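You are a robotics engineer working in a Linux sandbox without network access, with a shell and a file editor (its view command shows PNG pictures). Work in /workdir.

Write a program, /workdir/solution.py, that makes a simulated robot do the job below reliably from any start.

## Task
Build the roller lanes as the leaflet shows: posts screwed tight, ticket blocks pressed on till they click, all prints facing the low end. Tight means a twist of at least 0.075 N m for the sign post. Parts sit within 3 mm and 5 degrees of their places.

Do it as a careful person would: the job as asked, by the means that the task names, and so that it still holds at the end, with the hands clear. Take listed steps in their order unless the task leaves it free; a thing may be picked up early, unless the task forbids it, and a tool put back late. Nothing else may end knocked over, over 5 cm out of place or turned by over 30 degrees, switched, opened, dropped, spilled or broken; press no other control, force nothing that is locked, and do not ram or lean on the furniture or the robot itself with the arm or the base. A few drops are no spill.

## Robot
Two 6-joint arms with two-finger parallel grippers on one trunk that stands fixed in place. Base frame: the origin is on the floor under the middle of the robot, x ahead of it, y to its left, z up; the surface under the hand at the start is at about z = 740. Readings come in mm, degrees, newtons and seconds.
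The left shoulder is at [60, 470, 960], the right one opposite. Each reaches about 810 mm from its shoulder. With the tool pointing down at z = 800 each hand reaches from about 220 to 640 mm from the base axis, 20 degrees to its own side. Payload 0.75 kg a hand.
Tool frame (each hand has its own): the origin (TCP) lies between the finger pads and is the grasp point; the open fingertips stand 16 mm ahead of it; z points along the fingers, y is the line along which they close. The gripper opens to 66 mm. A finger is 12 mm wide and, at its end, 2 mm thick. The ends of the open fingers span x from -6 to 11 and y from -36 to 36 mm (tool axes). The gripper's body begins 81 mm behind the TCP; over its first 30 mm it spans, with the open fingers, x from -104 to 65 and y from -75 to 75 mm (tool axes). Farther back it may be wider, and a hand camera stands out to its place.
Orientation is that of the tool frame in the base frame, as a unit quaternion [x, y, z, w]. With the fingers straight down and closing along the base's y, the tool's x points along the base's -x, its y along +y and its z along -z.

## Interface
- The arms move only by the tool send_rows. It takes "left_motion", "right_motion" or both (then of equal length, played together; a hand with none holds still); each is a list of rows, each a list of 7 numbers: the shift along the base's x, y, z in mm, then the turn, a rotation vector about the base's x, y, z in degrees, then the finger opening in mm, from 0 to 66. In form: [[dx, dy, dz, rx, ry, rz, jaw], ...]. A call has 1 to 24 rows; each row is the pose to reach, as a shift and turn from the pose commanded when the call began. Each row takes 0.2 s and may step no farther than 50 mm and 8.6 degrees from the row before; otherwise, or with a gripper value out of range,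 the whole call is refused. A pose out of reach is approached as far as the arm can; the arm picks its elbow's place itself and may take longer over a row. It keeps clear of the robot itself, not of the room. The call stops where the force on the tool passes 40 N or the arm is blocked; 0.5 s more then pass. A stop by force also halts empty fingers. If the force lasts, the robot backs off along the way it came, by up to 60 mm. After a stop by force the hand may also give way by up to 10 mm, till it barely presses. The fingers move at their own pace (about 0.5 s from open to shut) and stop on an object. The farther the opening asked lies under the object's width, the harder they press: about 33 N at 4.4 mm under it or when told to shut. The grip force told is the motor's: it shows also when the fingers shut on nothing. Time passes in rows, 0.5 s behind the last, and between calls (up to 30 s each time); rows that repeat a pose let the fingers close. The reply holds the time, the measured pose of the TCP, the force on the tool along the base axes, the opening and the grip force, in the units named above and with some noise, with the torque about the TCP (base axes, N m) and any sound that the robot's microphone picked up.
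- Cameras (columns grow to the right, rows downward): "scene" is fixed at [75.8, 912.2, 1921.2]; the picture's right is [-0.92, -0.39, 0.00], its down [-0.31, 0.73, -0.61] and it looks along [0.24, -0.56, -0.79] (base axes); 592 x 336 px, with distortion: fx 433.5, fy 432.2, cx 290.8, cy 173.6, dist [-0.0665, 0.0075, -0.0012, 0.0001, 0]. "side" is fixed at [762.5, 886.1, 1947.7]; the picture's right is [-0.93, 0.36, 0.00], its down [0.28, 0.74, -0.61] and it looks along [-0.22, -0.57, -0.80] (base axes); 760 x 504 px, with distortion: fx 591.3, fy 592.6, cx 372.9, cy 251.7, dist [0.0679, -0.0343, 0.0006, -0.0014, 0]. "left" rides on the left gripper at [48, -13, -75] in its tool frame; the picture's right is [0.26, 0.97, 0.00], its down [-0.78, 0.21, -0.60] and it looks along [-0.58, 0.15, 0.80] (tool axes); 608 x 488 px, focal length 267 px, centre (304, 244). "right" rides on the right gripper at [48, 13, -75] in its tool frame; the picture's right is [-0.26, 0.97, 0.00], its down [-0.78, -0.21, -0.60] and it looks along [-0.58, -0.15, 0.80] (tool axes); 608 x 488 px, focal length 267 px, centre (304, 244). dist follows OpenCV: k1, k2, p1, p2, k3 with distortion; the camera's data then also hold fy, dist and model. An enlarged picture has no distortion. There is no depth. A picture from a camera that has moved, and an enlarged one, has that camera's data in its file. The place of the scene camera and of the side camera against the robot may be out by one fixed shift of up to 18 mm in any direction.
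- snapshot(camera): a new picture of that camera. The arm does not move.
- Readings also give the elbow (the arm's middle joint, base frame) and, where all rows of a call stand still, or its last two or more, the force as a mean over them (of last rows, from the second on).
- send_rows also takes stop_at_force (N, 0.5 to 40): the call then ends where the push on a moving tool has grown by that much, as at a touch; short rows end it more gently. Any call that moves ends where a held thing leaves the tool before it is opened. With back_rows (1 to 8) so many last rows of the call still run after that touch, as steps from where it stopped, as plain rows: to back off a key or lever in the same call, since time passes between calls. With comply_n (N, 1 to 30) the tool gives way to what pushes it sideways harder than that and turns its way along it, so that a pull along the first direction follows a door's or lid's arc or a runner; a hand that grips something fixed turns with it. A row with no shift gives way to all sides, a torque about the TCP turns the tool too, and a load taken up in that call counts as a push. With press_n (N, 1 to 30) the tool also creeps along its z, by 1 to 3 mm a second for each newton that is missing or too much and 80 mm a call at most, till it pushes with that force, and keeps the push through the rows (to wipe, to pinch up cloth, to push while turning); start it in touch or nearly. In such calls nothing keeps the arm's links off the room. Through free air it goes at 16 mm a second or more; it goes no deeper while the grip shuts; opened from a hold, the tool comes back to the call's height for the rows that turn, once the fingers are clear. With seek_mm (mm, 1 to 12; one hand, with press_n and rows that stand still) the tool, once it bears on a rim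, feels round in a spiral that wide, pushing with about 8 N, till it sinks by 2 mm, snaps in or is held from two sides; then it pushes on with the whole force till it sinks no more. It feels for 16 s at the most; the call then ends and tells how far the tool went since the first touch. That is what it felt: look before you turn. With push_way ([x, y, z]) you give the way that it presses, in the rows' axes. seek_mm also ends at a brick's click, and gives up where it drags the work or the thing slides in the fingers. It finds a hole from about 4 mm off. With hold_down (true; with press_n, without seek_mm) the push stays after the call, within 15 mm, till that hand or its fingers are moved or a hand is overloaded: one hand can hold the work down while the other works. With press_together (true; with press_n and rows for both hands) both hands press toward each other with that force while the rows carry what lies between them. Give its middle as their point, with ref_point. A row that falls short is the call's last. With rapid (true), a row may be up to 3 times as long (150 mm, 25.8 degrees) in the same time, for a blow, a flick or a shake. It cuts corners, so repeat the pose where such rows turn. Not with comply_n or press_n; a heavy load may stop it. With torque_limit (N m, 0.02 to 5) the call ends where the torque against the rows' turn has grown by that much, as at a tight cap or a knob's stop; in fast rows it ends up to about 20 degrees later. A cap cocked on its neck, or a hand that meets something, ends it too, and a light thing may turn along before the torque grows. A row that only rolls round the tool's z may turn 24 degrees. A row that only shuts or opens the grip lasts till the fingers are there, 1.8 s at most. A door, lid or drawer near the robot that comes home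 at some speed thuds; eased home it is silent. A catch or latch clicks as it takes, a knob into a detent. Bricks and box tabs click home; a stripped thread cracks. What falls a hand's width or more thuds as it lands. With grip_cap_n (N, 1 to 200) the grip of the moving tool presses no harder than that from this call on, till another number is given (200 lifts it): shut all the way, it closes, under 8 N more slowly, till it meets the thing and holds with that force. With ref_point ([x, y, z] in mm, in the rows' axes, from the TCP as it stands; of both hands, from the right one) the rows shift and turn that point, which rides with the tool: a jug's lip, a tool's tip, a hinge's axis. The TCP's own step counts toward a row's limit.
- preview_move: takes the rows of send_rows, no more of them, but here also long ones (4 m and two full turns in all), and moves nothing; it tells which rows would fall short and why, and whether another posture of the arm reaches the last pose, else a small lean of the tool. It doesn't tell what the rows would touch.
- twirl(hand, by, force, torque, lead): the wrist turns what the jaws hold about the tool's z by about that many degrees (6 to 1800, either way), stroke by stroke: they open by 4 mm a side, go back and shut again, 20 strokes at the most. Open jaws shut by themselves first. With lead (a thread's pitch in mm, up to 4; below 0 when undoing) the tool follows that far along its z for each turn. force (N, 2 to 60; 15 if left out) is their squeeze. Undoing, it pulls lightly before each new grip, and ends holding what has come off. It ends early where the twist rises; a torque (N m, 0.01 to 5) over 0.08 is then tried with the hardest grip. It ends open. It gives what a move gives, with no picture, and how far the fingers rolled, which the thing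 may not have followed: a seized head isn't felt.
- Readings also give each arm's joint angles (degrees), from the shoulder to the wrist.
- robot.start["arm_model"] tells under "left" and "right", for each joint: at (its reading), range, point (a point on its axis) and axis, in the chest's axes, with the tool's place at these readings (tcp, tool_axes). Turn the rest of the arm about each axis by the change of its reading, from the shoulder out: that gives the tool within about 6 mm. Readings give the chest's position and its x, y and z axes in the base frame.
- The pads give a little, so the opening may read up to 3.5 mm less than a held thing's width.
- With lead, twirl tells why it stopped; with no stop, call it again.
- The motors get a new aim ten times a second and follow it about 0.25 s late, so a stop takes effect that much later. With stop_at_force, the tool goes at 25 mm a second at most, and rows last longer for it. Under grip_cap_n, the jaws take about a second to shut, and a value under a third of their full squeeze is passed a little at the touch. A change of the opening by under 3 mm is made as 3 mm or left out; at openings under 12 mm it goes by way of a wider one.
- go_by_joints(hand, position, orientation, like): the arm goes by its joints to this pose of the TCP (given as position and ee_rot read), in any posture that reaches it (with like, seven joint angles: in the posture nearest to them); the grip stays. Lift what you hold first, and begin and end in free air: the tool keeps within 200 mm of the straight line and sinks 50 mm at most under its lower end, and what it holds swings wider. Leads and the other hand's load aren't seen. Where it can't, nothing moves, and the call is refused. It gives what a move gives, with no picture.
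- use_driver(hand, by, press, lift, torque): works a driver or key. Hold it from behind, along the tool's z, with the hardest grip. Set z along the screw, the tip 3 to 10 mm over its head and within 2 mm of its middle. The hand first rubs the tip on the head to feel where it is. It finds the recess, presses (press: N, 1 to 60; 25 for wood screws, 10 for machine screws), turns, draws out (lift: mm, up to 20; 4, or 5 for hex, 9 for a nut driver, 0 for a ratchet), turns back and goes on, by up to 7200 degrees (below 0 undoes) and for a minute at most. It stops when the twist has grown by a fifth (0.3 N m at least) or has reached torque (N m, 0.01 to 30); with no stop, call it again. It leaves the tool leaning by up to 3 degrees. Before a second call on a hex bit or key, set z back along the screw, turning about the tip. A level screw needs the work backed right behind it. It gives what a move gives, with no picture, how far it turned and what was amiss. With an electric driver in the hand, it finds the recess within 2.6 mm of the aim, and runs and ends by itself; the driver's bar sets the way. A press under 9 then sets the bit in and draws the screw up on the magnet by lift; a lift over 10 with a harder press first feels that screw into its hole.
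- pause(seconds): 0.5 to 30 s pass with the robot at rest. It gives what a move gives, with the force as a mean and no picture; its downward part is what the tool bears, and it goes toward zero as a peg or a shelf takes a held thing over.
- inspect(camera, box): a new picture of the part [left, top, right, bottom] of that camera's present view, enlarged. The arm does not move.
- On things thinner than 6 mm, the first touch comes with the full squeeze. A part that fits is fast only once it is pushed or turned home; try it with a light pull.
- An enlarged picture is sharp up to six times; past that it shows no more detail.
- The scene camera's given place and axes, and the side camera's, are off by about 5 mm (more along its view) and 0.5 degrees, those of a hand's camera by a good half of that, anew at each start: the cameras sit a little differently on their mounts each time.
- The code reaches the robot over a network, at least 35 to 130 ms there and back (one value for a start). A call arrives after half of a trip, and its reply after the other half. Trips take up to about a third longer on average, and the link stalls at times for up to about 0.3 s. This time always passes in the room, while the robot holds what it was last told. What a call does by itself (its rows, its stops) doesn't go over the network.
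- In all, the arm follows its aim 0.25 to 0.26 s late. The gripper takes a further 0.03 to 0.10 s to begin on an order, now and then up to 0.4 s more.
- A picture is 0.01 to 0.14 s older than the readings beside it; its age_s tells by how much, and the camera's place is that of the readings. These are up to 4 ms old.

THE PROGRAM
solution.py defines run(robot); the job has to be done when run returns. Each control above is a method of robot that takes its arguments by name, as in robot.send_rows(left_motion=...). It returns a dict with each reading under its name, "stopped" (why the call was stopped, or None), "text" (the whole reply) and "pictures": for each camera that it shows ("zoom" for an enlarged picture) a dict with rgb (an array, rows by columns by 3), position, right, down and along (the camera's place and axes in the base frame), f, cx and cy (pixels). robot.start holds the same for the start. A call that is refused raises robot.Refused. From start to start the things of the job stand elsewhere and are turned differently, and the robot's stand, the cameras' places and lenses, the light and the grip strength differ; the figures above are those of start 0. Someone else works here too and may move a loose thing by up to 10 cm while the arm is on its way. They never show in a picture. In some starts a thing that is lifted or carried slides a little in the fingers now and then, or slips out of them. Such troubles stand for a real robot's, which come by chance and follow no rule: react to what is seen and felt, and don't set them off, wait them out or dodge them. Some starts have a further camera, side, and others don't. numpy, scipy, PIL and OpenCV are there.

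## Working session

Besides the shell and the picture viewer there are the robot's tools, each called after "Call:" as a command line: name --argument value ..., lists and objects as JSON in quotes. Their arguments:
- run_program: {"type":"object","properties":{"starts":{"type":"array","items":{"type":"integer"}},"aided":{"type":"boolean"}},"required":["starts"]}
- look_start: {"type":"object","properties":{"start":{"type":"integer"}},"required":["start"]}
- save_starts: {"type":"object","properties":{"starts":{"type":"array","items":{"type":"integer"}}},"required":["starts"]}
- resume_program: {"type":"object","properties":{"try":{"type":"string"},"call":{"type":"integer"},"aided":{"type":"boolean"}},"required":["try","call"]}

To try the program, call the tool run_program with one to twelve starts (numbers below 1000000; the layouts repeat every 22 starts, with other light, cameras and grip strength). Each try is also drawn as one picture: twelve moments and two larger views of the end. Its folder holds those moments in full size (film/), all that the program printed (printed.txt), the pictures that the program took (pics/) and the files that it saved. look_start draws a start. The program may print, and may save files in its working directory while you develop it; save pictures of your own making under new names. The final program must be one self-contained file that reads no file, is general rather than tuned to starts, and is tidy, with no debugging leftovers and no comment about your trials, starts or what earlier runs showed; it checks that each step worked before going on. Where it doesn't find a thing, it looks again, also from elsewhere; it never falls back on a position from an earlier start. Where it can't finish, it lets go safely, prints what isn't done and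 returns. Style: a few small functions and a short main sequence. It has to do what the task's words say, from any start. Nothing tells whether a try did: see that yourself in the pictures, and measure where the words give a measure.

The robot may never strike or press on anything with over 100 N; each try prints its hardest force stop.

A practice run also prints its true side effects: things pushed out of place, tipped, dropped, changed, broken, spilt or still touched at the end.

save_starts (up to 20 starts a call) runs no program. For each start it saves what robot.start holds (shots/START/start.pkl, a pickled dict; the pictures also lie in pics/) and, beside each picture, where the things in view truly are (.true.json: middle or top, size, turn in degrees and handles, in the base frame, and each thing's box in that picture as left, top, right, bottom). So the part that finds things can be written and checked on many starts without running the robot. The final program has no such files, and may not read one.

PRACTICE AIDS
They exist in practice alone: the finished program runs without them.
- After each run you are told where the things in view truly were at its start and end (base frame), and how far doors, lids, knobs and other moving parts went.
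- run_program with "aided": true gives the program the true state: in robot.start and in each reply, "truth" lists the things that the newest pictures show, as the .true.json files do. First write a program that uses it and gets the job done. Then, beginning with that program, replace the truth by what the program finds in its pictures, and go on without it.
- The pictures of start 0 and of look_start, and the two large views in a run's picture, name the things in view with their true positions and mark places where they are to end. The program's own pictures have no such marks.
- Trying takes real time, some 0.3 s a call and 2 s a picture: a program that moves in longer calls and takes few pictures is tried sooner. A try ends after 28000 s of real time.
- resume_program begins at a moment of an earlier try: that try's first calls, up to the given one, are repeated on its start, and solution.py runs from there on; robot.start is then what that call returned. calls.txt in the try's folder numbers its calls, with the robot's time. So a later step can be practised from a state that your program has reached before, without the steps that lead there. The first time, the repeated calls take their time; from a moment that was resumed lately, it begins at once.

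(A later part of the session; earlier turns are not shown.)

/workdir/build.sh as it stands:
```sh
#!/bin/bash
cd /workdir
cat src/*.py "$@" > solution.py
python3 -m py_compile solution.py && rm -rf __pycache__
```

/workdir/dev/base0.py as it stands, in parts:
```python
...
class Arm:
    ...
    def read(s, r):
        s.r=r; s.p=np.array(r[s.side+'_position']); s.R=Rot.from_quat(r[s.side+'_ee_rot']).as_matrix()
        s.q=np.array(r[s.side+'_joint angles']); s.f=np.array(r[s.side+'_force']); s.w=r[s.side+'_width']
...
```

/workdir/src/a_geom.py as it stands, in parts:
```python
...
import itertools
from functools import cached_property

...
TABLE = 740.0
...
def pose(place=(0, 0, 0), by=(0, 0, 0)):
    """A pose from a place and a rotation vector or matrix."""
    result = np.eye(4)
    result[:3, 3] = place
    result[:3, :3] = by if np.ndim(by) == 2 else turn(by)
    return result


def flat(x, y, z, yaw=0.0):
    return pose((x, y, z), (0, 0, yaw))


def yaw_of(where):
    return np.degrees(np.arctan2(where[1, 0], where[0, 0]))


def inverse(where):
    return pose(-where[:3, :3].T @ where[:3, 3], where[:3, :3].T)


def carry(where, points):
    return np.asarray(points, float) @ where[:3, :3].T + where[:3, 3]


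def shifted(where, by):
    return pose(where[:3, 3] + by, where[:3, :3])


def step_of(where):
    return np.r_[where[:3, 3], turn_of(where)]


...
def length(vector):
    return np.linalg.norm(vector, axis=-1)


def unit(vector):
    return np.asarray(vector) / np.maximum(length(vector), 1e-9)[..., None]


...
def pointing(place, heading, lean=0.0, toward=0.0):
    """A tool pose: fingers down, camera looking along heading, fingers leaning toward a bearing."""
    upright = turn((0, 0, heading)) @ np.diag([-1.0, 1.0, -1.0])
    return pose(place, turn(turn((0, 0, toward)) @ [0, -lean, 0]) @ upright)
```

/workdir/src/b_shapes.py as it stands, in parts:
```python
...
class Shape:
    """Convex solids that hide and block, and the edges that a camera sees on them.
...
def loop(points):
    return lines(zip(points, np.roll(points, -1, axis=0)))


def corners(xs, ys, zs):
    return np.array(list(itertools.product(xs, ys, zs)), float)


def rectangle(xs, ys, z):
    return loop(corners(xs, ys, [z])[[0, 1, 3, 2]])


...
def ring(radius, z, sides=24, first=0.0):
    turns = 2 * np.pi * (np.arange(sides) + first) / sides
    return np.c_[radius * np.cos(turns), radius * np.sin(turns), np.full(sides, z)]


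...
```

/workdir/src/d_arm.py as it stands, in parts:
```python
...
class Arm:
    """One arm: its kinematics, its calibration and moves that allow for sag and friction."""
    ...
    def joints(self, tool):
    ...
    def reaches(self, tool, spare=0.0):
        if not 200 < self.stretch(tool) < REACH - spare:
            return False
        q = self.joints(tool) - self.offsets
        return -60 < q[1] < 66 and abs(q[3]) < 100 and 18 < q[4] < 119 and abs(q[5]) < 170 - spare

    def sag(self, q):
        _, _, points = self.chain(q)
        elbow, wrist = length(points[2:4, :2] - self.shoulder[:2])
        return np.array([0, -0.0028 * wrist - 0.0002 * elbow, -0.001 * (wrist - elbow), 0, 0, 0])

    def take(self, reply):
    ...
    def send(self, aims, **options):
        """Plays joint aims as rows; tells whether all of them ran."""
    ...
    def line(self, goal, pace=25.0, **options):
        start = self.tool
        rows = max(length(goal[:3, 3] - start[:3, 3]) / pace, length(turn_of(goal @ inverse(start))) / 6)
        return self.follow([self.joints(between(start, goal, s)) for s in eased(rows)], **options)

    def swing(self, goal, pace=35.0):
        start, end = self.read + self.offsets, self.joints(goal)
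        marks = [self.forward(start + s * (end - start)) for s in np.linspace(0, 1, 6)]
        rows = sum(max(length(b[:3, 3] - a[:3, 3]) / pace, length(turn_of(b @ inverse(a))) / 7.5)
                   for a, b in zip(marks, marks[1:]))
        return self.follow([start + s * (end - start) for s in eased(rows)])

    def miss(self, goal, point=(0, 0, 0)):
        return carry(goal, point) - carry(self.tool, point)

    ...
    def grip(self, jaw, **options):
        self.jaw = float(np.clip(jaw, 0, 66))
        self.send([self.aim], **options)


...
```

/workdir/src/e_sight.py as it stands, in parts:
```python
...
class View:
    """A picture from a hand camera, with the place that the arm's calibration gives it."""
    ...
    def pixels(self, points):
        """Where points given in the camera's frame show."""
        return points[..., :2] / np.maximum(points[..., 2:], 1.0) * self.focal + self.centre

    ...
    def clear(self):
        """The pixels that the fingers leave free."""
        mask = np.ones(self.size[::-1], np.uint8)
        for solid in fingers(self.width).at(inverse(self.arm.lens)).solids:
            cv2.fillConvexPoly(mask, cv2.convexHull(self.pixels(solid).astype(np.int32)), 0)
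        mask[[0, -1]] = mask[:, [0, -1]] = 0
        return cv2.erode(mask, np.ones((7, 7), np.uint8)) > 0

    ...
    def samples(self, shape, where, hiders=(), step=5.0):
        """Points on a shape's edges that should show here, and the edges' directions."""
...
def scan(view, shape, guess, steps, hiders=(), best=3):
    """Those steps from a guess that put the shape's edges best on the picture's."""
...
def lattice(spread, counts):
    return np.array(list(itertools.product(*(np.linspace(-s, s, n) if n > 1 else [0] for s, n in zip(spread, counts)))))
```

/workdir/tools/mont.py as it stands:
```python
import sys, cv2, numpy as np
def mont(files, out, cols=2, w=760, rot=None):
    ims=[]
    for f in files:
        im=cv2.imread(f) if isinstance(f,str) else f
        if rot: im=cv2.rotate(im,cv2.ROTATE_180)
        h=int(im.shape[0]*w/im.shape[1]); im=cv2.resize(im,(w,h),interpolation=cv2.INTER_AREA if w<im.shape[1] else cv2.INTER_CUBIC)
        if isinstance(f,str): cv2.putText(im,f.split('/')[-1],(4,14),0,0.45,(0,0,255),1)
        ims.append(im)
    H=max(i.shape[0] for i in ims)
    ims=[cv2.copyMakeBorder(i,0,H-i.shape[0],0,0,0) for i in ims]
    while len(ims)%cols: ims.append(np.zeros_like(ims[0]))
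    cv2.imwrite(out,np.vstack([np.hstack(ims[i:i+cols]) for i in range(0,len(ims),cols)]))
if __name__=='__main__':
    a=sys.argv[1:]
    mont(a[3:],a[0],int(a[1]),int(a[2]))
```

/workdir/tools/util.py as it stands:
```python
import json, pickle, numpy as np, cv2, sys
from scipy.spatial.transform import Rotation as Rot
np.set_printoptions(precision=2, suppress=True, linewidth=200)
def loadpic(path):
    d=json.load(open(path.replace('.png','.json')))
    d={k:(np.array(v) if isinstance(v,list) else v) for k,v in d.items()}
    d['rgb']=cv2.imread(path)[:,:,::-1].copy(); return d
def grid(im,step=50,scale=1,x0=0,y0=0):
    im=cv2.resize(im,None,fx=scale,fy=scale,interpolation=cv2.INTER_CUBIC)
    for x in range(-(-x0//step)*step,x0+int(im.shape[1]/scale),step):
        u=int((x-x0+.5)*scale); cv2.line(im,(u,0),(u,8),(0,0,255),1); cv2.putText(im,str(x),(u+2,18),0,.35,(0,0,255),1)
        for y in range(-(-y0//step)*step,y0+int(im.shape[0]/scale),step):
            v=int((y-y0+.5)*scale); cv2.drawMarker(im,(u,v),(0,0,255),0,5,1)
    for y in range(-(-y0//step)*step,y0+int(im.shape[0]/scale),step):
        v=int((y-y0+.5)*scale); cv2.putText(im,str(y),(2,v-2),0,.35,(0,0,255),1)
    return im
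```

View /workdir/tmp/m.png

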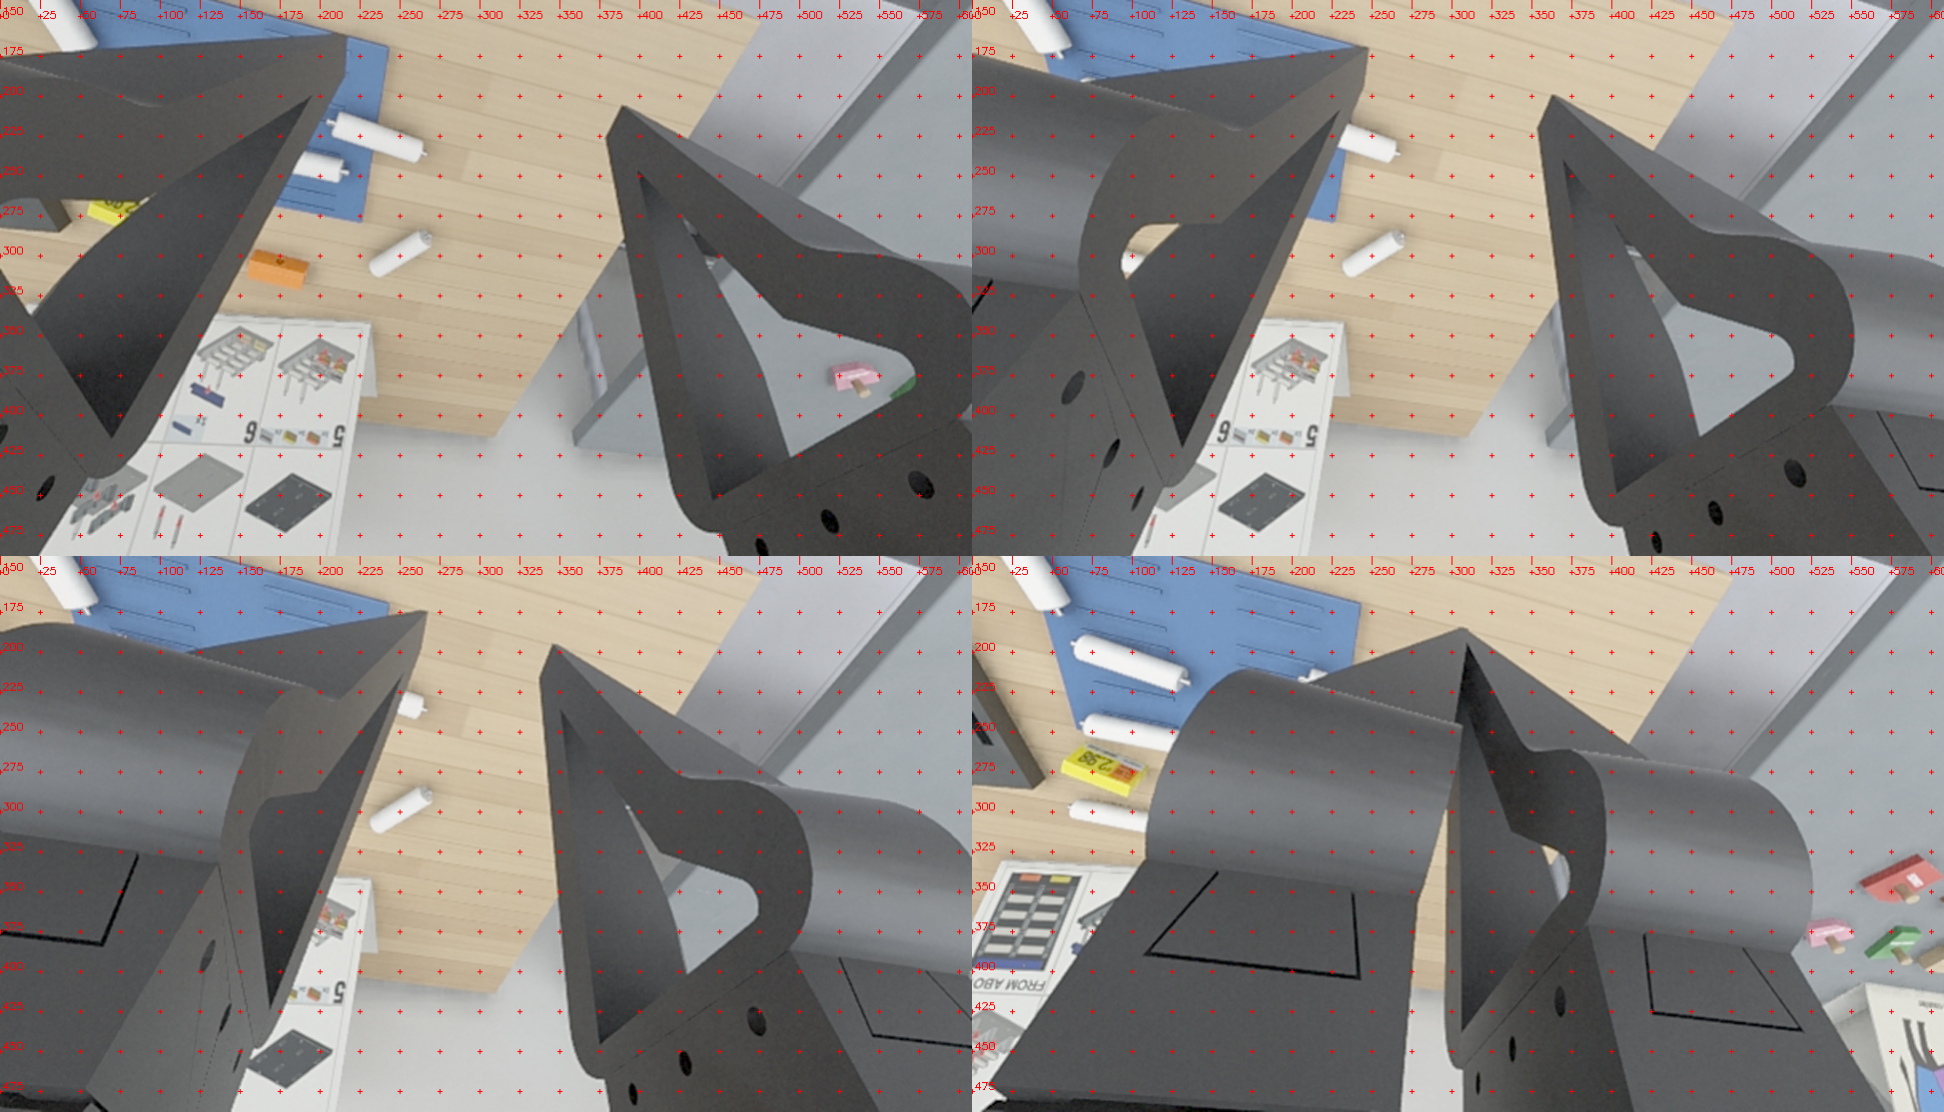

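```bash
cd /workdir && cat > tools/off.py <<'E'
"""offline helpers: load src, fake arms"""
import sys,pickle,glob,json,time
sys.path.insert(0,'/workdir/tools')
for f in sorted(glob.glob('/workdir/src/*.py')): exec(compile(open(f).read(),f,'exec'),globals())
from util import loadpic, grid
from mont import mont
np.set_printoptions(precision=2, suppress=True, linewidth=200)
class FakeRobot:
    def __init__(s,start): s.start=pickle.load(open(f'/workdir/shots/{start}/start.pkl','rb'))
def arms_for(start):
    r=FakeRobot(start); return {s:Arm(r,s) for s in ('left','right')}
def view_of(A,e):
    a=A[e['side']]; a.read=e['read']; a.width=e['width']; return View(a,e['pic'])
def draw(view,things,scale=2,im=None,col=(0,0,255),hiders=(),gamma=1.0):
    if im is None: im=cv2.resize((255*(view.rgb[:,:,::-1]/255.)**gamma).astype(np.uint8),None,fx=scale,fy=scale,interpolation=cv2.INTER_CUBIC)
    for shape,where in things:
        P,D=view.samples(shape,where,hiders,4/scale*1.5)
        for u in view.pixels(carry(inverse(view.camera)@where,P)): cv2.circle(im,(int((u[0]+.5)*scale*16-8),int((u[1]+.5)*scale*16-8)),10,col,-1,cv2.LINE_AA,4)
    return im
def ray(view,uv):
    c=view.camera; return c[:3,3],unit(c[:3,:3]@np.r_[(np.array(uv,float)-view.centre)/view.focal,1])
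def meet(rays):
    M=[np.eye(3)-np.outer(d,d) for o,d in rays]; p=np.linalg.solve(sum(M),sum(m@o for m,(o,d) in zip(M,rays)))
    return p,[round(float(length(m@(p-o))),2) for m,(o,d) in zip(M,rays)]
def on_plane(r,where,axis,value):
    i=inverse(where); o=carry(i,r[0]); d=i[:3,:3]@r[1]; return o+d*(value-o[axis])/d[axis]
E
cat > tools/t10.py <<'E'
from off import *
L=pickle.load(open('runs/008_start12/log.pkl','rb')); A=arms_for(12)
V=[view_of(A,e) for e in L if e.get('tag')=='jaw']
print(A['left'].lens, A['right'].lens, np.std(A['left'].mounts,0))
P=dict(A=[(623,106),(581,95),(553,88),(490,72)],B=[(606,138),(566,127),(540,122),None],C=[(641,175),(591,160),(561,154),None],D=[(712,497),(644,491),(600,487),(491,477)],E=[(810,248),(733,230),(680,219),(560,193)],F=[None,(860,405),(790,393),(615,370)],G=[(725,533),(650,527),(604,523),(490,514)],
 hole=[(921,484),(823,472),(757,465),(588,445)],Am=[(345,36),(395,47),(427,55),(490,72)],Fm=[None,(107,291),(219,308),(446,344)],sq=[None,None,(103,389),(388,421)])
for k,pts in P.items():
    R=[]
    for v,p in zip([V[i] for i in (0,1,2,5)],pts):
        if p is None: continue
        o,d=ray(v,(p[0]/1.6-.5,p[1]/1.6+139.5)); i=inverse(v.tool); sg=-1 if k in('Am','Fm','sq') else 1
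        R.append((carry(i,o)-[0,sg*v.width/2,0],i[:3,:3]@d))
    print(k,*meet(R))
v=V[5]
for p in [(819,398),(174,304),(18,530),(430,550)]:
    print([on_plane(ray(v,(p[0]/1.6-.5,p[1]/1.6+139.5)),v.tool,0,x) for x in (15,20)])
E
python3 tools/t10.py
```

```text
[[  0.26  -0.77  -0.58  47.98]
 [  0.97   0.21   0.15 -12.48]
 [  0.    -0.6    0.8  -74.03]
 [  0.     0.     0.     1.  ]] [[ -0.26  -0.77  -0.58  47.26]
 [  0.97  -0.21  -0.15  11.47]
 [  0.    -0.6    0.8  -74.18]
 [  0.     0.     0.     1.  ]] [0.07 0.09 0.07 0.02 0.01 0.02]
A [ 8.73 -1.4  16.25] [0.16, 0.08, 0.06, 0.12]
B [-1.62 -0.78 18.07] [0.19, 0.23, 0.05]
C [ 4.01 -0.78 -3.89] [0.48, 0.41, 0.25]
D [-16.08   5.17 -53.34] [0.19, 0.02, 0.28, 0.18]
E [ 20.04   3.31 -37.6 ] [0.21, 0.06, 0.06, 0.14]
F [ 20.3    4.75 -57.53] [0.08, 0.14, 0.07]
G [-15.82   4.83 -57.36] [0.06, 0.18, 0.17, 0.07]
hole [ 13.     5.28 -60.  ] [0.19, 0.05, 0.26, 0.13]
Am [ 8.28 -1.18 17.95] [0.14, 0.17, 0.24, 0.18]
Fm [ 20.06  -8.12 -57.2 ] [0.13, 0.14, 0.14]
sq [ 20.62 -11.21 -62.99] [0.02, 0.02]
[array([ 15.  ,  29.43, -54.32]), array([ 20.  ,  23.08, -57.31])]
[array([ 15.  , -28.41, -54.29]), array([ 20.  , -26.  , -57.29])]
[array([ 15.  , -28.44, -67.73]), array([ 20.  , -26.02, -68.69])]
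[array([ 15.  ,  -7.23, -67.38]), array([ 20.  ,  -8.03, -68.39])]
```

```bash
cd /workdir && cat > src/c_parts.py <<'E'


# ---------------------------------------------------------------- the gripper and the parts

@lru_cache(maxsize=64)
def fingers(opening):
    tip = np.vstack([corners((-4, 10), (-1, 2.5), [17]), corners((-16, 21), (3, 22), [-40])])
    root = np.vstack([corners((-17, 26), (3, 25), (-42, -55)), corners((-17, 22), (4, 27), (-38, -72))])
    return Shape([(part + [0, opening / 2, 0]) * [1, side, 1] for part in (tip, root) for side in (-1, 1)])


DECK_TOP = TABLE + 18.0
STUDS, PINS = [(-48, 126), (48, 126)], [(-48, -127), (48, -127)]
DECK = sum([rectangle((x - 5.6, x + 5.6), ys, 0) for x in (-96, 0, 96) for ys in ((37.5, 82.5), (-79.5, -50.5))]
           + [loop(ring(r, 14) + [x, y, 0]) for r, spots in ((3, STUDS), (2.5, PINS)) for x, y in spots],
           box((-112, 112), (-140, 140), (-18, 0)))
E
sed -i 's/^from functools import cached_property$/from functools import cached_property, lru_cache/' src/a_geom.py
cat > src/f_calib.py <<'E'


# ---------------------------------------------------------------- calibration

def calibrate(arms, sights, deck):
    """Joint offsets, camera mounts and the deck's pose that agree with all sights of the deck.

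    A sight is a view, the deck's pose in its camera and the weights of that pose.
    """
    usual = np.tile(np.r_[np.full(6, 3.0), np.full(3, 3.0), np.full(3, 0.3)], len(arms))

    def misfit(values):
        for arm, own in zip(arms, values[3:].reshape(-1, 12)):
            arm.offsets, arm.mount_error = own[:6], own[6:]
        where = flat(*values[:2], DECK_TOP, values[2])
        misses = [weights @ step_of(inverse(view.camera @ seen) @ where) for view, seen, weights in sights]
        return np.concatenate([m / (1 + m @ m / 60) ** 0.25 for m in misses] + [values[3:] / usual])

    first = np.concatenate([deck[:2, 3], [yaw_of(deck)], *(np.r_[arm.offsets, arm.mount_error] for arm in arms)])
    values = least_squares(misfit, first, method="lm", xtol=1e-5, ftol=1e-5).x
    misses = misfit(values)[:6 * len(sights)].reshape(-1, 6)
    return flat(*values[:2], DECK_TOP, values[2]), length(misses)


def sight_of(view, fit):
    scatter = np.linalg.inv(fit.knowledge) + np.diag(np.repeat([0.25, 0.05], 3) ** 2)
    return view, inverse(view.camera) @ fit.place, np.linalg.cholesky(np.linalg.inv(scatter)).T
E
cat > tools/t11.py <<'E'
from off import *
def load(name,start):
    L=pickle.load(open(name,'rb')); A=arms_for(start); V=[]
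    for e in L:
        if isinstance(e,dict):
            if e.get('tag')=='deck': V.append(view_of(A,e))
        else:
            pic=[x for x in e if isinstance(x,dict) and 'rgb' in x][0]; r=[x for x in e if isinstance(x,dict) and 'left_position' in x][0]; side=[x for x in e if isinstance(x,str) and x in A][0]
            A[side].take(r); V.append(View(A[side],pic))
    t=[t for t in json.load(open(f'shots/{start}/pics/000_side.true.json'))['things'] if t['name']=='lane deck'][0]
    return A,V,flat(*t['centre'][:2],DECK_TOP,t['yaw'])
def find(view,deck,wide):
    G=scan(view,DECK,deck,lattice((wide,wide,0,0,0,wide/6),(2*int(wide/3)+1,2*int(wide/3)+1,1,1,1,5)),best=2)
    F=[Fit([view],DECK,g,(20,20,20,5,5,5),(16,10,6,4,3,2,2) if wide>10 else (4,3,2)) for g in G+[deck]]
    return max(F,key=lambda f:f.count)
def cal(A,V,deck,show=True):
    S=[]
    for v in V:
        n=sum(s[0].arm is v.arm for s in S)
        f=find(v,deck,42 if n<4 else 15)
        if f.share>.6:
            S.append(sight_of(v,f)); deck,m=calibrate(list(A.values()),S,deck)
        if show: print('%.2f/%d'%(f.share,f.count),end=' ')
    S=[sight_of(v,f) for v in V for f in [Fit([v],DECK,deck,(3,3,3,1,1,1),(3,2,2))] if f.share>.6]
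    deck,m=calibrate(list(A.values()),S,deck)
    if show:
        print('\n',m,deck[:3,3],yaw_of(deck)); [print(a.offsets,a.mount_error) for a in A.values()]
    return deck,S
if __name__=='__main__':
  out={}
  for name,start in (('runs/008_start12/log.pkl',12),('runs/005_start0/log.pkl',0),('runs/005_start2/log.pkl',2)):
    t0=time.time(); A,V,deck=load(name,start); print(deck[:3,3],yaw_of(deck)); deck,S=cal(A,V,deck); print(time.time()-t0)
    out[start]=dict(deck=deck,**{s:(a.offsets,a.mount_error,a.mounts) for s,a in A.items()})
    if start==12: mont([draw(v,[(DECK,deck)],gamma=.6)*np.where(cv2.resize(v.clear.astype(np.uint8),None,fx=2,fy=2),1,.6)[...,None] for v in V[1::5]],'tmp/m.png',2,900)
  pickle.dump(out,open('tmp/cal.pkl','wb'))
E
python3 tools/t11.py
```

```text
[579.  37. 758.] -81.0
0.97/207 0.99/240 0.98/201 1.00/191 0.97/263 0.96/234 0.99/179 0.97/195 0.98/192 0.86/186 0.94/224 0.98/210 0.95/214 0.92/219 0.95/209 0.96/205 0.97/196 0.96/210 0.97/188 0.97/224 
 [1.93 1.48 0.79 0.66 1.16 1.1  1.07 1.52 2.04 2.47 1.93 1.93 1.34 1.12 1.46 2.43 1.82 1.41 1.97 1.72] [577.9   43.06 758.  ] -80.96594704173638
[-0.38  0.27  0.16 -0.83  1.45  1.03] [ 1.13  1.55 -3.02 -0.08 -0.18 -0.16]
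[-0.23  0.19 -0.3   2.3  -0.47 -2.7 ] [-4.32 -1.7  -1.12  0.27  0.38  0.29]
6.895993232727051[ WARN:0@7.611] global loadsave.cpp:1063 imwrite_ Unsupported depth image for selected encoder is fallbacked to CV_8U.
Traceback (most recent call last):
  File "/workdir/tools/t11.py", line 32, in <module>
    t0=time.time(); A,V,deck=load(name,start); print(deck[:3,3],yaw_of(deck)); deck,S=cal(A,V,deck); print(time.time()-t0)
                             ~~~~^^^^^^^^^^^^
  File "/workdir/tools/t11.py", line 8, in load
    pic=[x for x in e if isinstance(x,dict) and 'rgb' in x][0]; r=[x for x in e if isinstance(x,dict) and 'left_position' in x][0]; side=[x for x in e if isinstance(x,str) and x in A][0]
        ~~~~~~~~~~~~~~~~~~~~~~~~~~~~~~~~~~~~~~~~~~~~~~~~~~~^^^
IndexError: list index out of range
```

View /workdir/tmp/m.png

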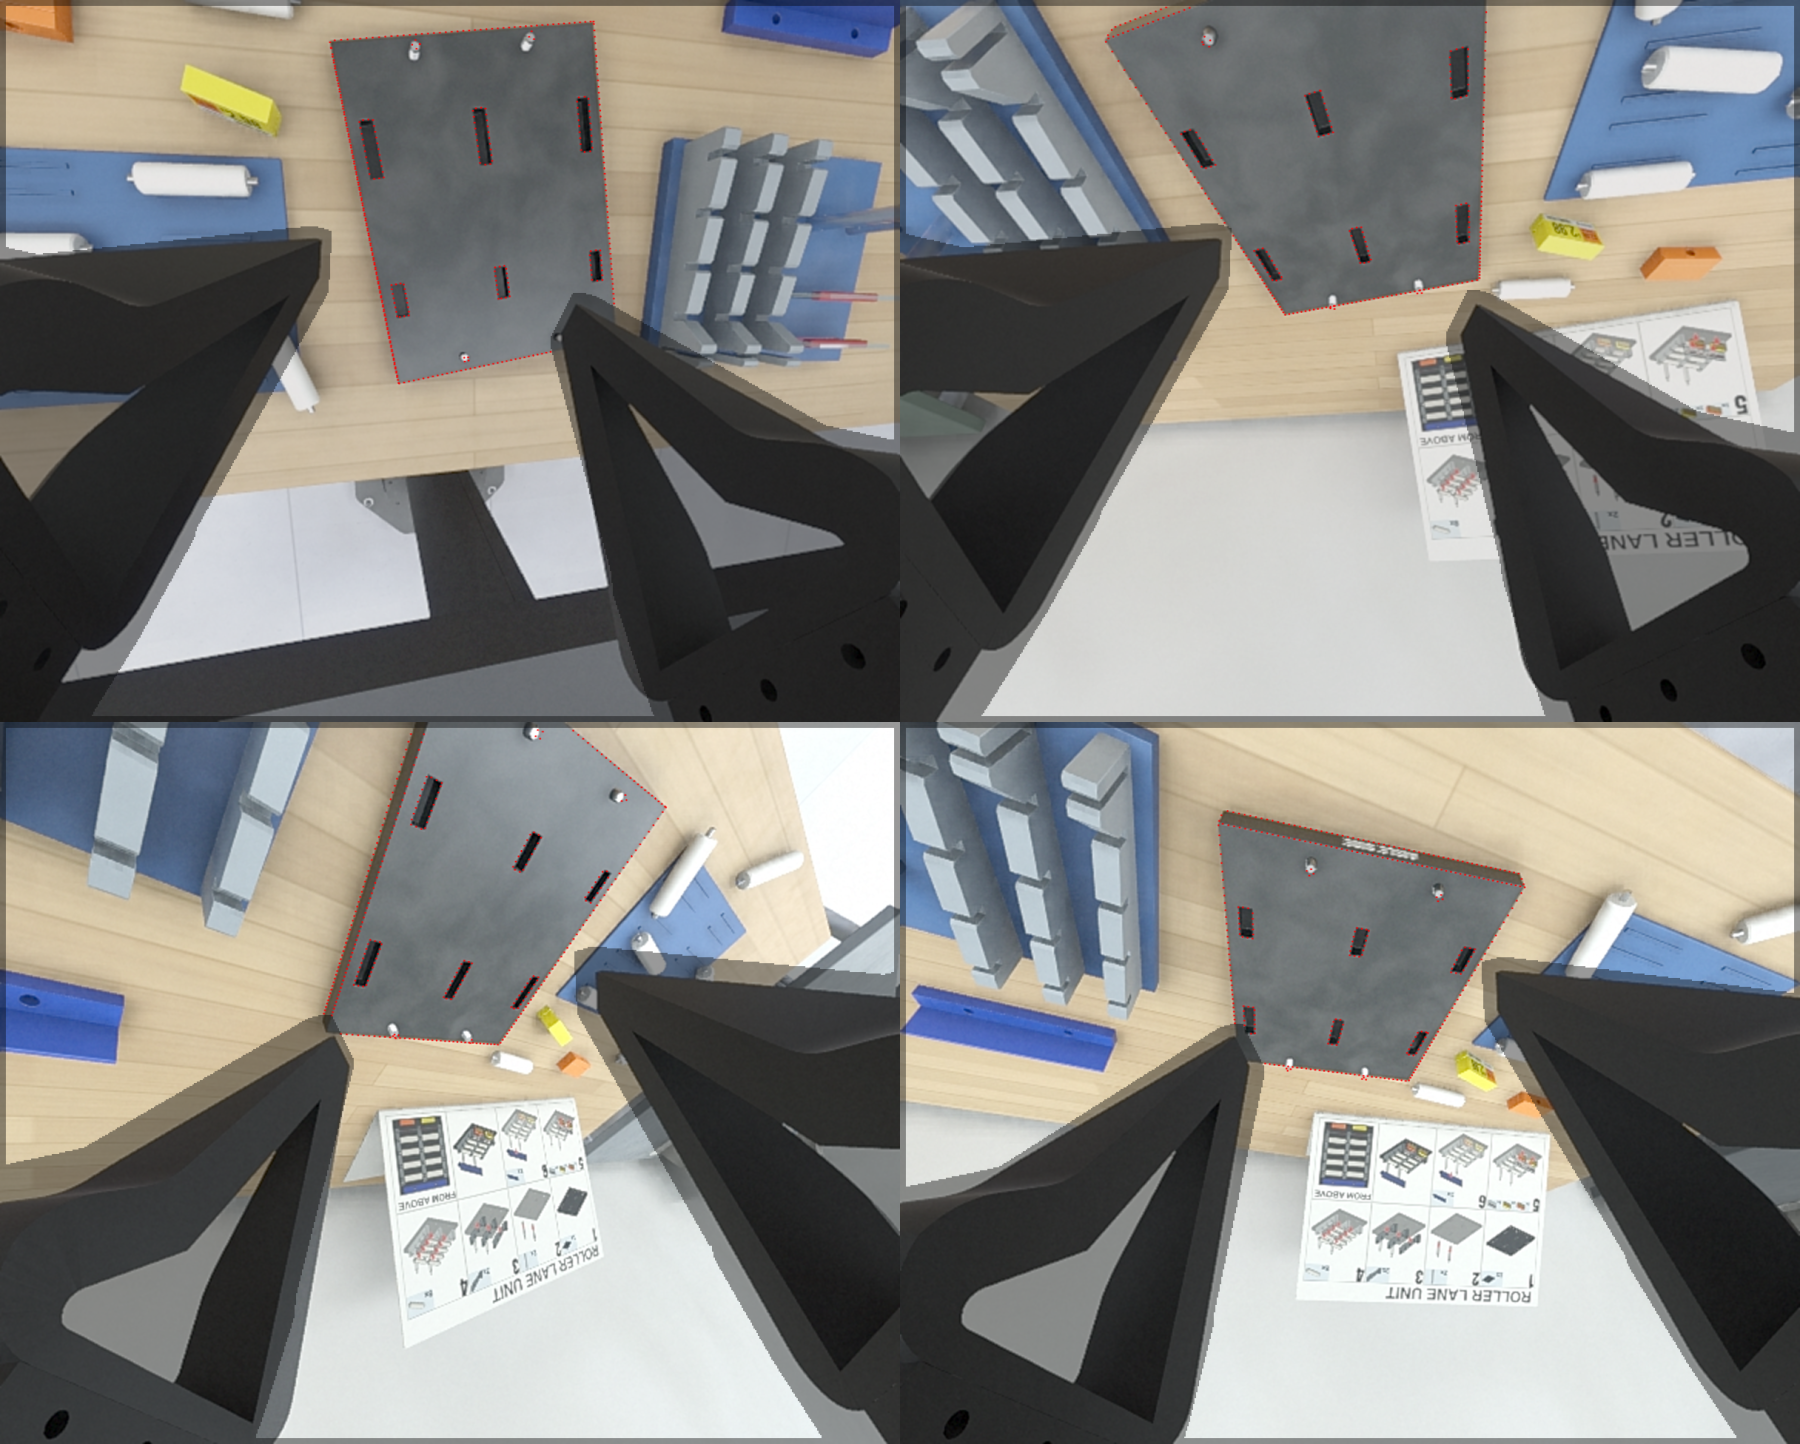

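```bash
cd /workdir && cat > dev/common.py <<'E'
import pickle, time, os
np.set_printoptions(precision=2, suppress=True, linewidth=200)
LOG=[]
def slim(r): return {a:b for a,b in r.items() if a!='pictures'}
def snap(A,box=None,tag=''):
    r=A.robot.snapshot(camera=A.side) if box is None else A.robot.inspect(camera=A.side,box=[int(b) for b in box])
    pic=list(r['pictures'].values())[0]
    LOG.append(dict(kind='pic',side=A.side,read=A.read.copy(),width=A.width,pic=pic,tag=tag,r=slim(A.reply))); return View(A,pic)
CAMP={'left':np.array([48.,-13,-75]),'right':np.array([48.,13,-75])}
def viewpose(A,target,heading,lean,toward,d,off=18):
    T=pointing((0,0,0),heading,lean,toward); a=np.array([-np.sin(np.radians(off)),A.sign*.08,np.cos(np.radians(off))])
    return shifted(T,np.array(target,float)-T[:3,:3]@(CAMP[A.side]+d*a))
def save(): pickle.dump(LOG,open('log.pkl','wb'))
def truth(robot,name): return [t for t in robot.start['truth'] if t['name']==name]
def find(view,deck,wide,hiders=()):
    G=scan(view,DECK,deck,lattice((wide,wide,0,0,0,wide/6),(2*int(wide/3)+1,2*int(wide/3)+1,1,1,1,5)),best=2)
    F=[Fit([view],DECK,g,(20,20,20,5,5,5),(16,10,6,4,3,2,2) if wide>10 else (4,3,2),hiders) for g in G+[deck]]
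    return max(F,key=lambda f:f.count)
def park(A): A.swing(pointing((300,A.sign*470,1050),0))
def setup(robot):
    L,R=Arm(robot,'left'),Arm(robot,'right')
    for A in (L,R): park(A)
    start=os.getcwd().split('start')[-1]; name=f'/workdir/tmp/cal_{start}.pkl'
    if os.path.exists(name):
        c=pickle.load(open(name,'rb'))
        for A in (L,R): A.offsets,A.mount_error,A.mounts=c[A.side]
        return L,R,c['deck']
    rng=np.random.default_rng(2); t=truth(robot,'lane deck')[0]; c=t['centre']; deck=flat(*c[:2],DECK_TOP,t['yaw']); S=[]
    for A in (L,R):
        sg=A.sign; views=[]
        while len(views)<10:
            T=viewpose(A,[c[0]+rng.uniform(-50,50),c[1]+rng.uniform(-50,50),757],rng.uniform(-200,70)*sg,rng.uniform(0,35),-sg*rng.uniform(-20,110),rng.uniform(230,400))
            if T[2,3]>920 and A.reaches(T,8) and T[0,3]<600: views.append((A.joints(T)[5],T))
        views.sort(key=lambda v:v[0])
        for n,(_,T) in enumerate(views):
            A.swing(T); v=snap(A,tag='deck'); f=find(v,deck,42 if n<4 else 15)
            if f.share>.6: S.append(sight_of(v,f)); deck,m=calibrate([L,R],S,deck)
        park(A)
    print(len(S),m,deck[:3,3],yaw_of(deck))
    pickle.dump(dict(deck=deck,**{A.side:(A.offsets,A.mount_error,A.mounts) for A in (L,R)}),open(name,'wb'))
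    return L,R,deck
E
python3 - <<'E'
import sys; sys.path.insert(0,'/workdir/tools')
import os; os.chdir('/workdir')
from t11 import *
A,V,deck=load('runs/008_start12/log.pkl',12); deck,S=cal(A,V,deck,False)
pickle.dump(dict(deck=deck,**{s:(a.offsets,a.mount_error,a.mounts) for s,a in A.items()}),open('tmp/cal_12.pkl','wb'))
E
cat > dev/e2.py <<'E'
def approach(A,T,way,bias,extra=0,back=10,least=0.8,shares=(1,1,.7,.4,.15,0)):
    q=A.joints(T); d=q-A.joints(shifted(T,-back*way)); sg=np.where(d<0,-1,1); d2=sg*np.maximum(abs(d),least*np.array([.6,.6,1,1.3,1.3,1.3]))
    q=q+d*extra/back-A.offsets
    aims=[q-s*d2+A.sag(q)+bias+A.band*sg*(-1 if k<2 else 1) for k,s in enumerate(shares)]
    A.send(aims); A.slack=sg*1.0
    return q-A.read
def run(robot):
    L,R,deck=setup(robot)
    out=open('out.txt','w')
    down=np.array([0,0,-1.])
    for A,T in ((R,pointing((420,-100,900),0)),(R,pointing((520,-30,900),30,25,40)),(L,pointing((380,300,860),-70))):
        A.swing(shifted(T,[0,0,20])); bias=np.zeros(6)
        print('learn',file=out)
        for k in range(6):
            e=approach(A,T,down,bias); print(e,A.miss(T),file=out)
            if k<3: bias=bias+e
        for x in (2,4):
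            e=approach(A,T,down,bias,x); print('extra',x,e,A.miss(shifted(T,x*down)),file=out)
        for step in (1.5,3,6):
            approach(A,T,down,bias)
            for k in (1,2,3):
                G=shifted(T,k*step*down); A.send([A.aim+A.joints(G)-A.joints(shifted(G,-step*down))]); print('step',step,A.joints(G)-A.offsets-A.read,A.miss(G),file=out)
        park(A)
    # gripper pictures
    L.swing(pointing((400,110,1040),-90,55,-90))
    for h in (0,90,170):
        R.swing(pointing((400,-130,960),h)); snap(L,tag='grip'); LOG[-1]['other']=R.tool
    park(L)
    # drag the deck
    slot=carry(deck,(0,-68,0)); T=pointing(slot+[0,0,40],yaw_of(deck)+90,20,yaw_of(deck)+90)
    R.grip(0); R.swing(shifted(T,[0,0,60])); R.line(T); tip=(2.5,0,16)
    G=shifted(T,slot+[0,0,4]-carry(T,tip)); bias=np.zeros(6)
    for k in range(2): bias=bias+approach(R,G,down,bias)
    snap(R,tag='slot'); G=shifted(G,[0,0,-11]); R.line(G,pace=4); print('in',R.miss(G),R.force,file=out); snap(R,tag='slot')
    for k in range(10):
        G=shifted(G,-10*deck[:3,1]); R.line(G,pace=4,free=False); print('pull',R.miss(G),R.force,R.reply['stopped'],file=out)
        if R.reply['stopped']: break
    R.line(shifted(R.tool,[3,0,80])); R.grip(66); snap(R,tag='after'); park(R)
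    save()
E
./build.sh dev/common.py dev/e2.py
```

```text
(no output)
```

Call:
run_program --starts '[12]' --aided true

```text
start 12: the program ran to its end; ended at 168 s after 99 calls; force stops 0; side effects: none; picture: runs/009_start12/film.png
truly, at the start (base frame, mm): lane deck middle [579.0, 37.0, 756.0], turned -81.0 degrees; side rail middle [539.0, -160.0, 778.0], turned -93.0 degrees; side rail middle [536.0, -210.0, 778.0], turned -93.0 degrees; side rail middle [534.0, -260.0, 778.0], turned -93.0 degrees; roller middle [519.0, 287.0, 757.0], turned -99.0 degrees; roller middle [501.0, 470.0, 756.0], turned -103.0 degrees; roller middle [546.0, 402.0, 757.0], turned -90.0 degrees; roller middle [648.0, 512.0, 751.0], turned -36.0 degrees; roller middle [372.0, 363.0, 751.0], turned 134.0 degrees; roller middle [445.0, 222.0, 757.0], turned 21.0 degrees; roller middle [733.0, 235.0, 751.0], turned -93.0 degrees; roller middle [598.0, 278.0, 757.0], turned -90.0 degrees; front stop middle [444.0, -341.0, 774.0], turned -93.0 degrees; front stop middle [494.0, -343.0, 774.0], turned -93.0 degrees; header sign middle [759.0, -295.0, 765.0], turned 88.0 degrees; sign post middle [570.0, -322.0, 815.0], turned -93.0 degrees
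truly, at the end (base frame, mm): lane deck middle [579.0, 37.0, 756.0], turned -81.0 degrees; side rail middle [539.0, -160.0, 778.0], turned -93.0 degrees; side rail middle [536.0, -210.0, 778.0], turned -93.0 degrees; side rail middle [534.0, -260.0, 778.0], turned -93.0 degrees; roller middle [519.0, 287.0, 757.0], turned -99.0 degrees; roller middle [501.0, 470.0, 756.0], turned -103.0 degrees; roller middle [546.0, 402.0, 757.0], turned -90.0 degrees; roller middle [648.0, 512.0, 751.0], turned -36.0 degrees; roller middle [372.0, 363.0, 751.0], turned 134.0 degrees; roller middle [445.0, 222.0, 757.0], turned 21.0 degrees; roller middle [733.0, 235.0, 751.0], turned -93.0 degrees; roller middle [598.0, 278.0, 757.0], turned -90.0 degrees; front stop middle [444.0, -341.0, 774.0], turned -93.0 degrees; front stop middle [494.0, -343.0, 774.0], turned -93.0 degrees; header sign middle [759.0, -295.0, 765.0], turned 88.0 degrees; sign post middle [570.0, -322.0, 815.0], turned -93.0 degrees
```

```bash
cd /workdir && cat runs/009_start12/out.txt; ls runs/009_start12/pics | grep png; python3 tools/mont.py tmp/m.png 3 608 $(ls runs/009_start12/pics/*.png | tail -6)
```

```text
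learn
[ 0.   -0.23 -0.07  0.11  0.38 -0.12] [-0.8  -0.27  2.38]
[ 0.04  0.03  0.17 -0.   -0.22  0.05] [-0.28  0.22 -1.09]
[-0.15  0.05 -0.12  0.23  0.12 -0.21] [ 0.52 -0.33  0.18]
[ 0.07  0.01  0.01 -0.06 -0.07  0.09] [-0.2   0.44 -0.12]
[ 0.16 -0.16  0.32 -0.1  -0.29  0.19] [-1.01  0.54 -0.19]
[ 0.17  0.17 -0.43 -0.36  0.3   0.38] [0.35 0.82 0.72]
extra 2 [ 0.19  0.42 -0.48 -0.18 -0.02  0.27] [ 0.52  2.16 -1.32]
extra 4 [ 0.15  0.02 -0.1   0.01 -0.07  0.17] [-0.49  1.51  0.33]
step 1.5 [-0.04  0.19 -0.28 -0.2   0.15  0.07] [ 1.13 -0.29 -0.33]
step 1.5 [-0.04  0.15 -0.17 -0.2   0.07  0.07] [ 1.   -0.42 -0.46]
step 1.5 [-0.04  0.18 -0.06 -0.2  -0.03  0.06] [ 0.83 -0.58 -1.3 ]
step 3 [ 0.05  0.03 -0.03 -0.1  -0.09  0.18] [ 0.26  0.34 -0.12]
step 3 [ 0.04 -0.05  0.22 -0.2  -0.24  0.18] [ 0.14 -0.35 -0.7 ]
step 3 [ 0.03 -0.03  0.3  -0.21 -0.29  0.18] [ 0.05 -0.6  -1.23]
step 6 [ 0.04 -0.06  0.21 -0.09 -0.35  0.18] [ 0.16  0.26 -0.49]
step 6 [ 0.05  0.13 -0.2  -0.09 -0.14  0.17] [ 0.76  1.01 -0.22]
step 6 [ 0.04 -0.05  0.19 -0.09 -0.35  0.16] [ 0.23  0.25 -0.47]
learn
[-0.14 -0.23 -0.16 -0.08  0.19 -0.22] [ 1.45 -1.11  3.36]
[ 0.28  0.49 -0.27 -0.59 -0.12  0.78] [-0.3   1.71 -3.4 ]
[-0.1  -0.   -0.45  0.22  0.4  -0.28] [ 0.71 -0.01  2.4 ]
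[ 0.03 -0.1   0.09 -0.09  0.04 -0.09] [-0.35 -0.21  0.48]
[-0.04 -0.03  0.18  0.21 -0.55 -0.19] [0.61 0.93 0.  ]
[-0.1  -0.1   0.03  0.3  -0.01 -0.39] [ 0.19 -0.17  0.91]
extra 2 [-0.16 -0.03  0.73  0.3  -0.68 -0.48] [ 0.1  -1.11 -3.57]
extra 4 [ 0.   -0.08  0.79 -0.11 -0.47  0.22] [-0.92 -1.22 -3.65]
step 1.5 [-0.06 -0.2   1.11 -0.08 -0.96  0.12] [-0.26 -1.4  -3.7 ]
step 1.5 [-0.07 -0.17  0.77 -0.09 -0.69  0.14] [ 0.14 -1.16 -2.21]
step 1.5 [-0.07 -0.1   0.82 -0.08 -0.73  0.15] [ 0.02 -1.26 -3.22]
step 3 [-0.04  0.11  0.16 -0.07 -0.08  0.04] [ 0.11 -0.84 -2.15]
step 3 [-0.06  0.2   0.01 -0.01 -0.03  0.04] [ 0.36 -0.61 -2.22]
step 3 [-0.06  0.03  0.33 -0.02 -0.39  0.06] [ 0.38 -0.58 -1.91]
step 6 [-0.12  0.38 -0.12  0.02 -0.16 -0.05] [ 1.29 -0.54 -3.21]
step 6 [-0.11  0.15  0.18 -0.03 -0.26  0.01] [ 0.8  -0.98 -2.53]
step 6 [-0.11  0.17  0.05  0.06 -0.17 -0.15] [ 0.83 -0.73 -2.01]
learn
[-0.06 -0.31 -0.06 -0.08  0.37  0.14] [-0.01  0.7   2.2 ]
[-0.15 -0.15  0.12  0.11 -0.21 -0.27] [0.47 0.47 0.42]
[-0.12  0.38 -0.17  0.13  0.02 -0.25] [ 0.55  0.2  -1.71]
[-0.01 -0.2   0.12 -0.18 -0.22  0.03] [0.58 0.35 0.77]
[ 0.   -0.18 -0.07 -0.46 -0.    0.44] [1.28 0.75 1.41]
[ 0.04 -0.07 -0.11 -0.2  -0.04  0.05] [ 1.01 -0.18  0.92]
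extra 2 [-0.15 -0.09 -0.2  -0.07  0.3  -0.15] [0.94 0.77 1.38]
extra 4 [ 0.08  0.09 -0.15 -0.06  0.07  0.06] [ 0.43 -0.62  0.02]
step 1.5 [ 0.17  0.03 -0.1  -0.17 -0.09  0.45] [ 0.54 -0.94  0.23]
step 1.5 [ 0.12 -0.    0.01 -0.19 -0.07  0.45] [ 0.05 -0.3  -0.04]
step 1.5 [ 0.01  0.11 -0.03 -0.2  -0.15  0.35] [ 0.67  0.22 -0.61]
step 3 [ 0.   -0.02 -0.12 -0.17  0.05  0.34] [0.83 0.08 0.61]
step 3 [-0.04 -0.12 -0.05 -0.19  0.08  0.33] [0.6  0.56 0.96]
step 3 [-0.02 -0.04 -0.13 -0.18  0.15  0.34] [0.67 0.37 0.79]
step 6 [ 0.12 -0.12  0.16 -0.4  -0.43  0.75] [0.72 0.03 0.06]
step 6 [-0.09  0.15 -0.2  -0.18 -0.06 -0.13] [ 1.65  0.34 -0.12]
step 6 [-0.05 -0.    0.12 -0.22 -0.55 -0.08] [ 1.4   0.25 -0.44]
in [  8.25  13.59 -24.15] [ -9.5 -14.3   0.1]
pull [ -0.02  11.9  -20.18] [2.4 2.5 2.2] None
pull [ -4.43   8.09 -18.84] [-10.7 -16.    2. ] None
pull [-3.34  9.28 -9.36] [-3.9 -5.1  1.5] None
pull [ -2.89   7.19 -13.95] [12.8 17.3 -3.6] None
pull [-2.59  7.53 -9.51] [3.7 4.1 2. ] None
pull [-3.19  8.49 -9.15] [ 9.7 15.6 -3.2] None
pull [ -3.83   6.17 -16.14] [ 7.8 13.3 -2.5] None
pull [-1.54 11.31 -3.24] [ 4.9  7.3 -0.7] None
pull [ 0.57 14.36  6.93] [ 5.6  9.  -4.4] None
pull [ -3.43   6.39 -14.32] [ 7.5 12.6 -4.4] None
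000_left.png
000_right.png
000_scene.png
000_side.png
090_left.png
093_left.png
095_left.png
105_right.png
107_right.png
123_right.png
```

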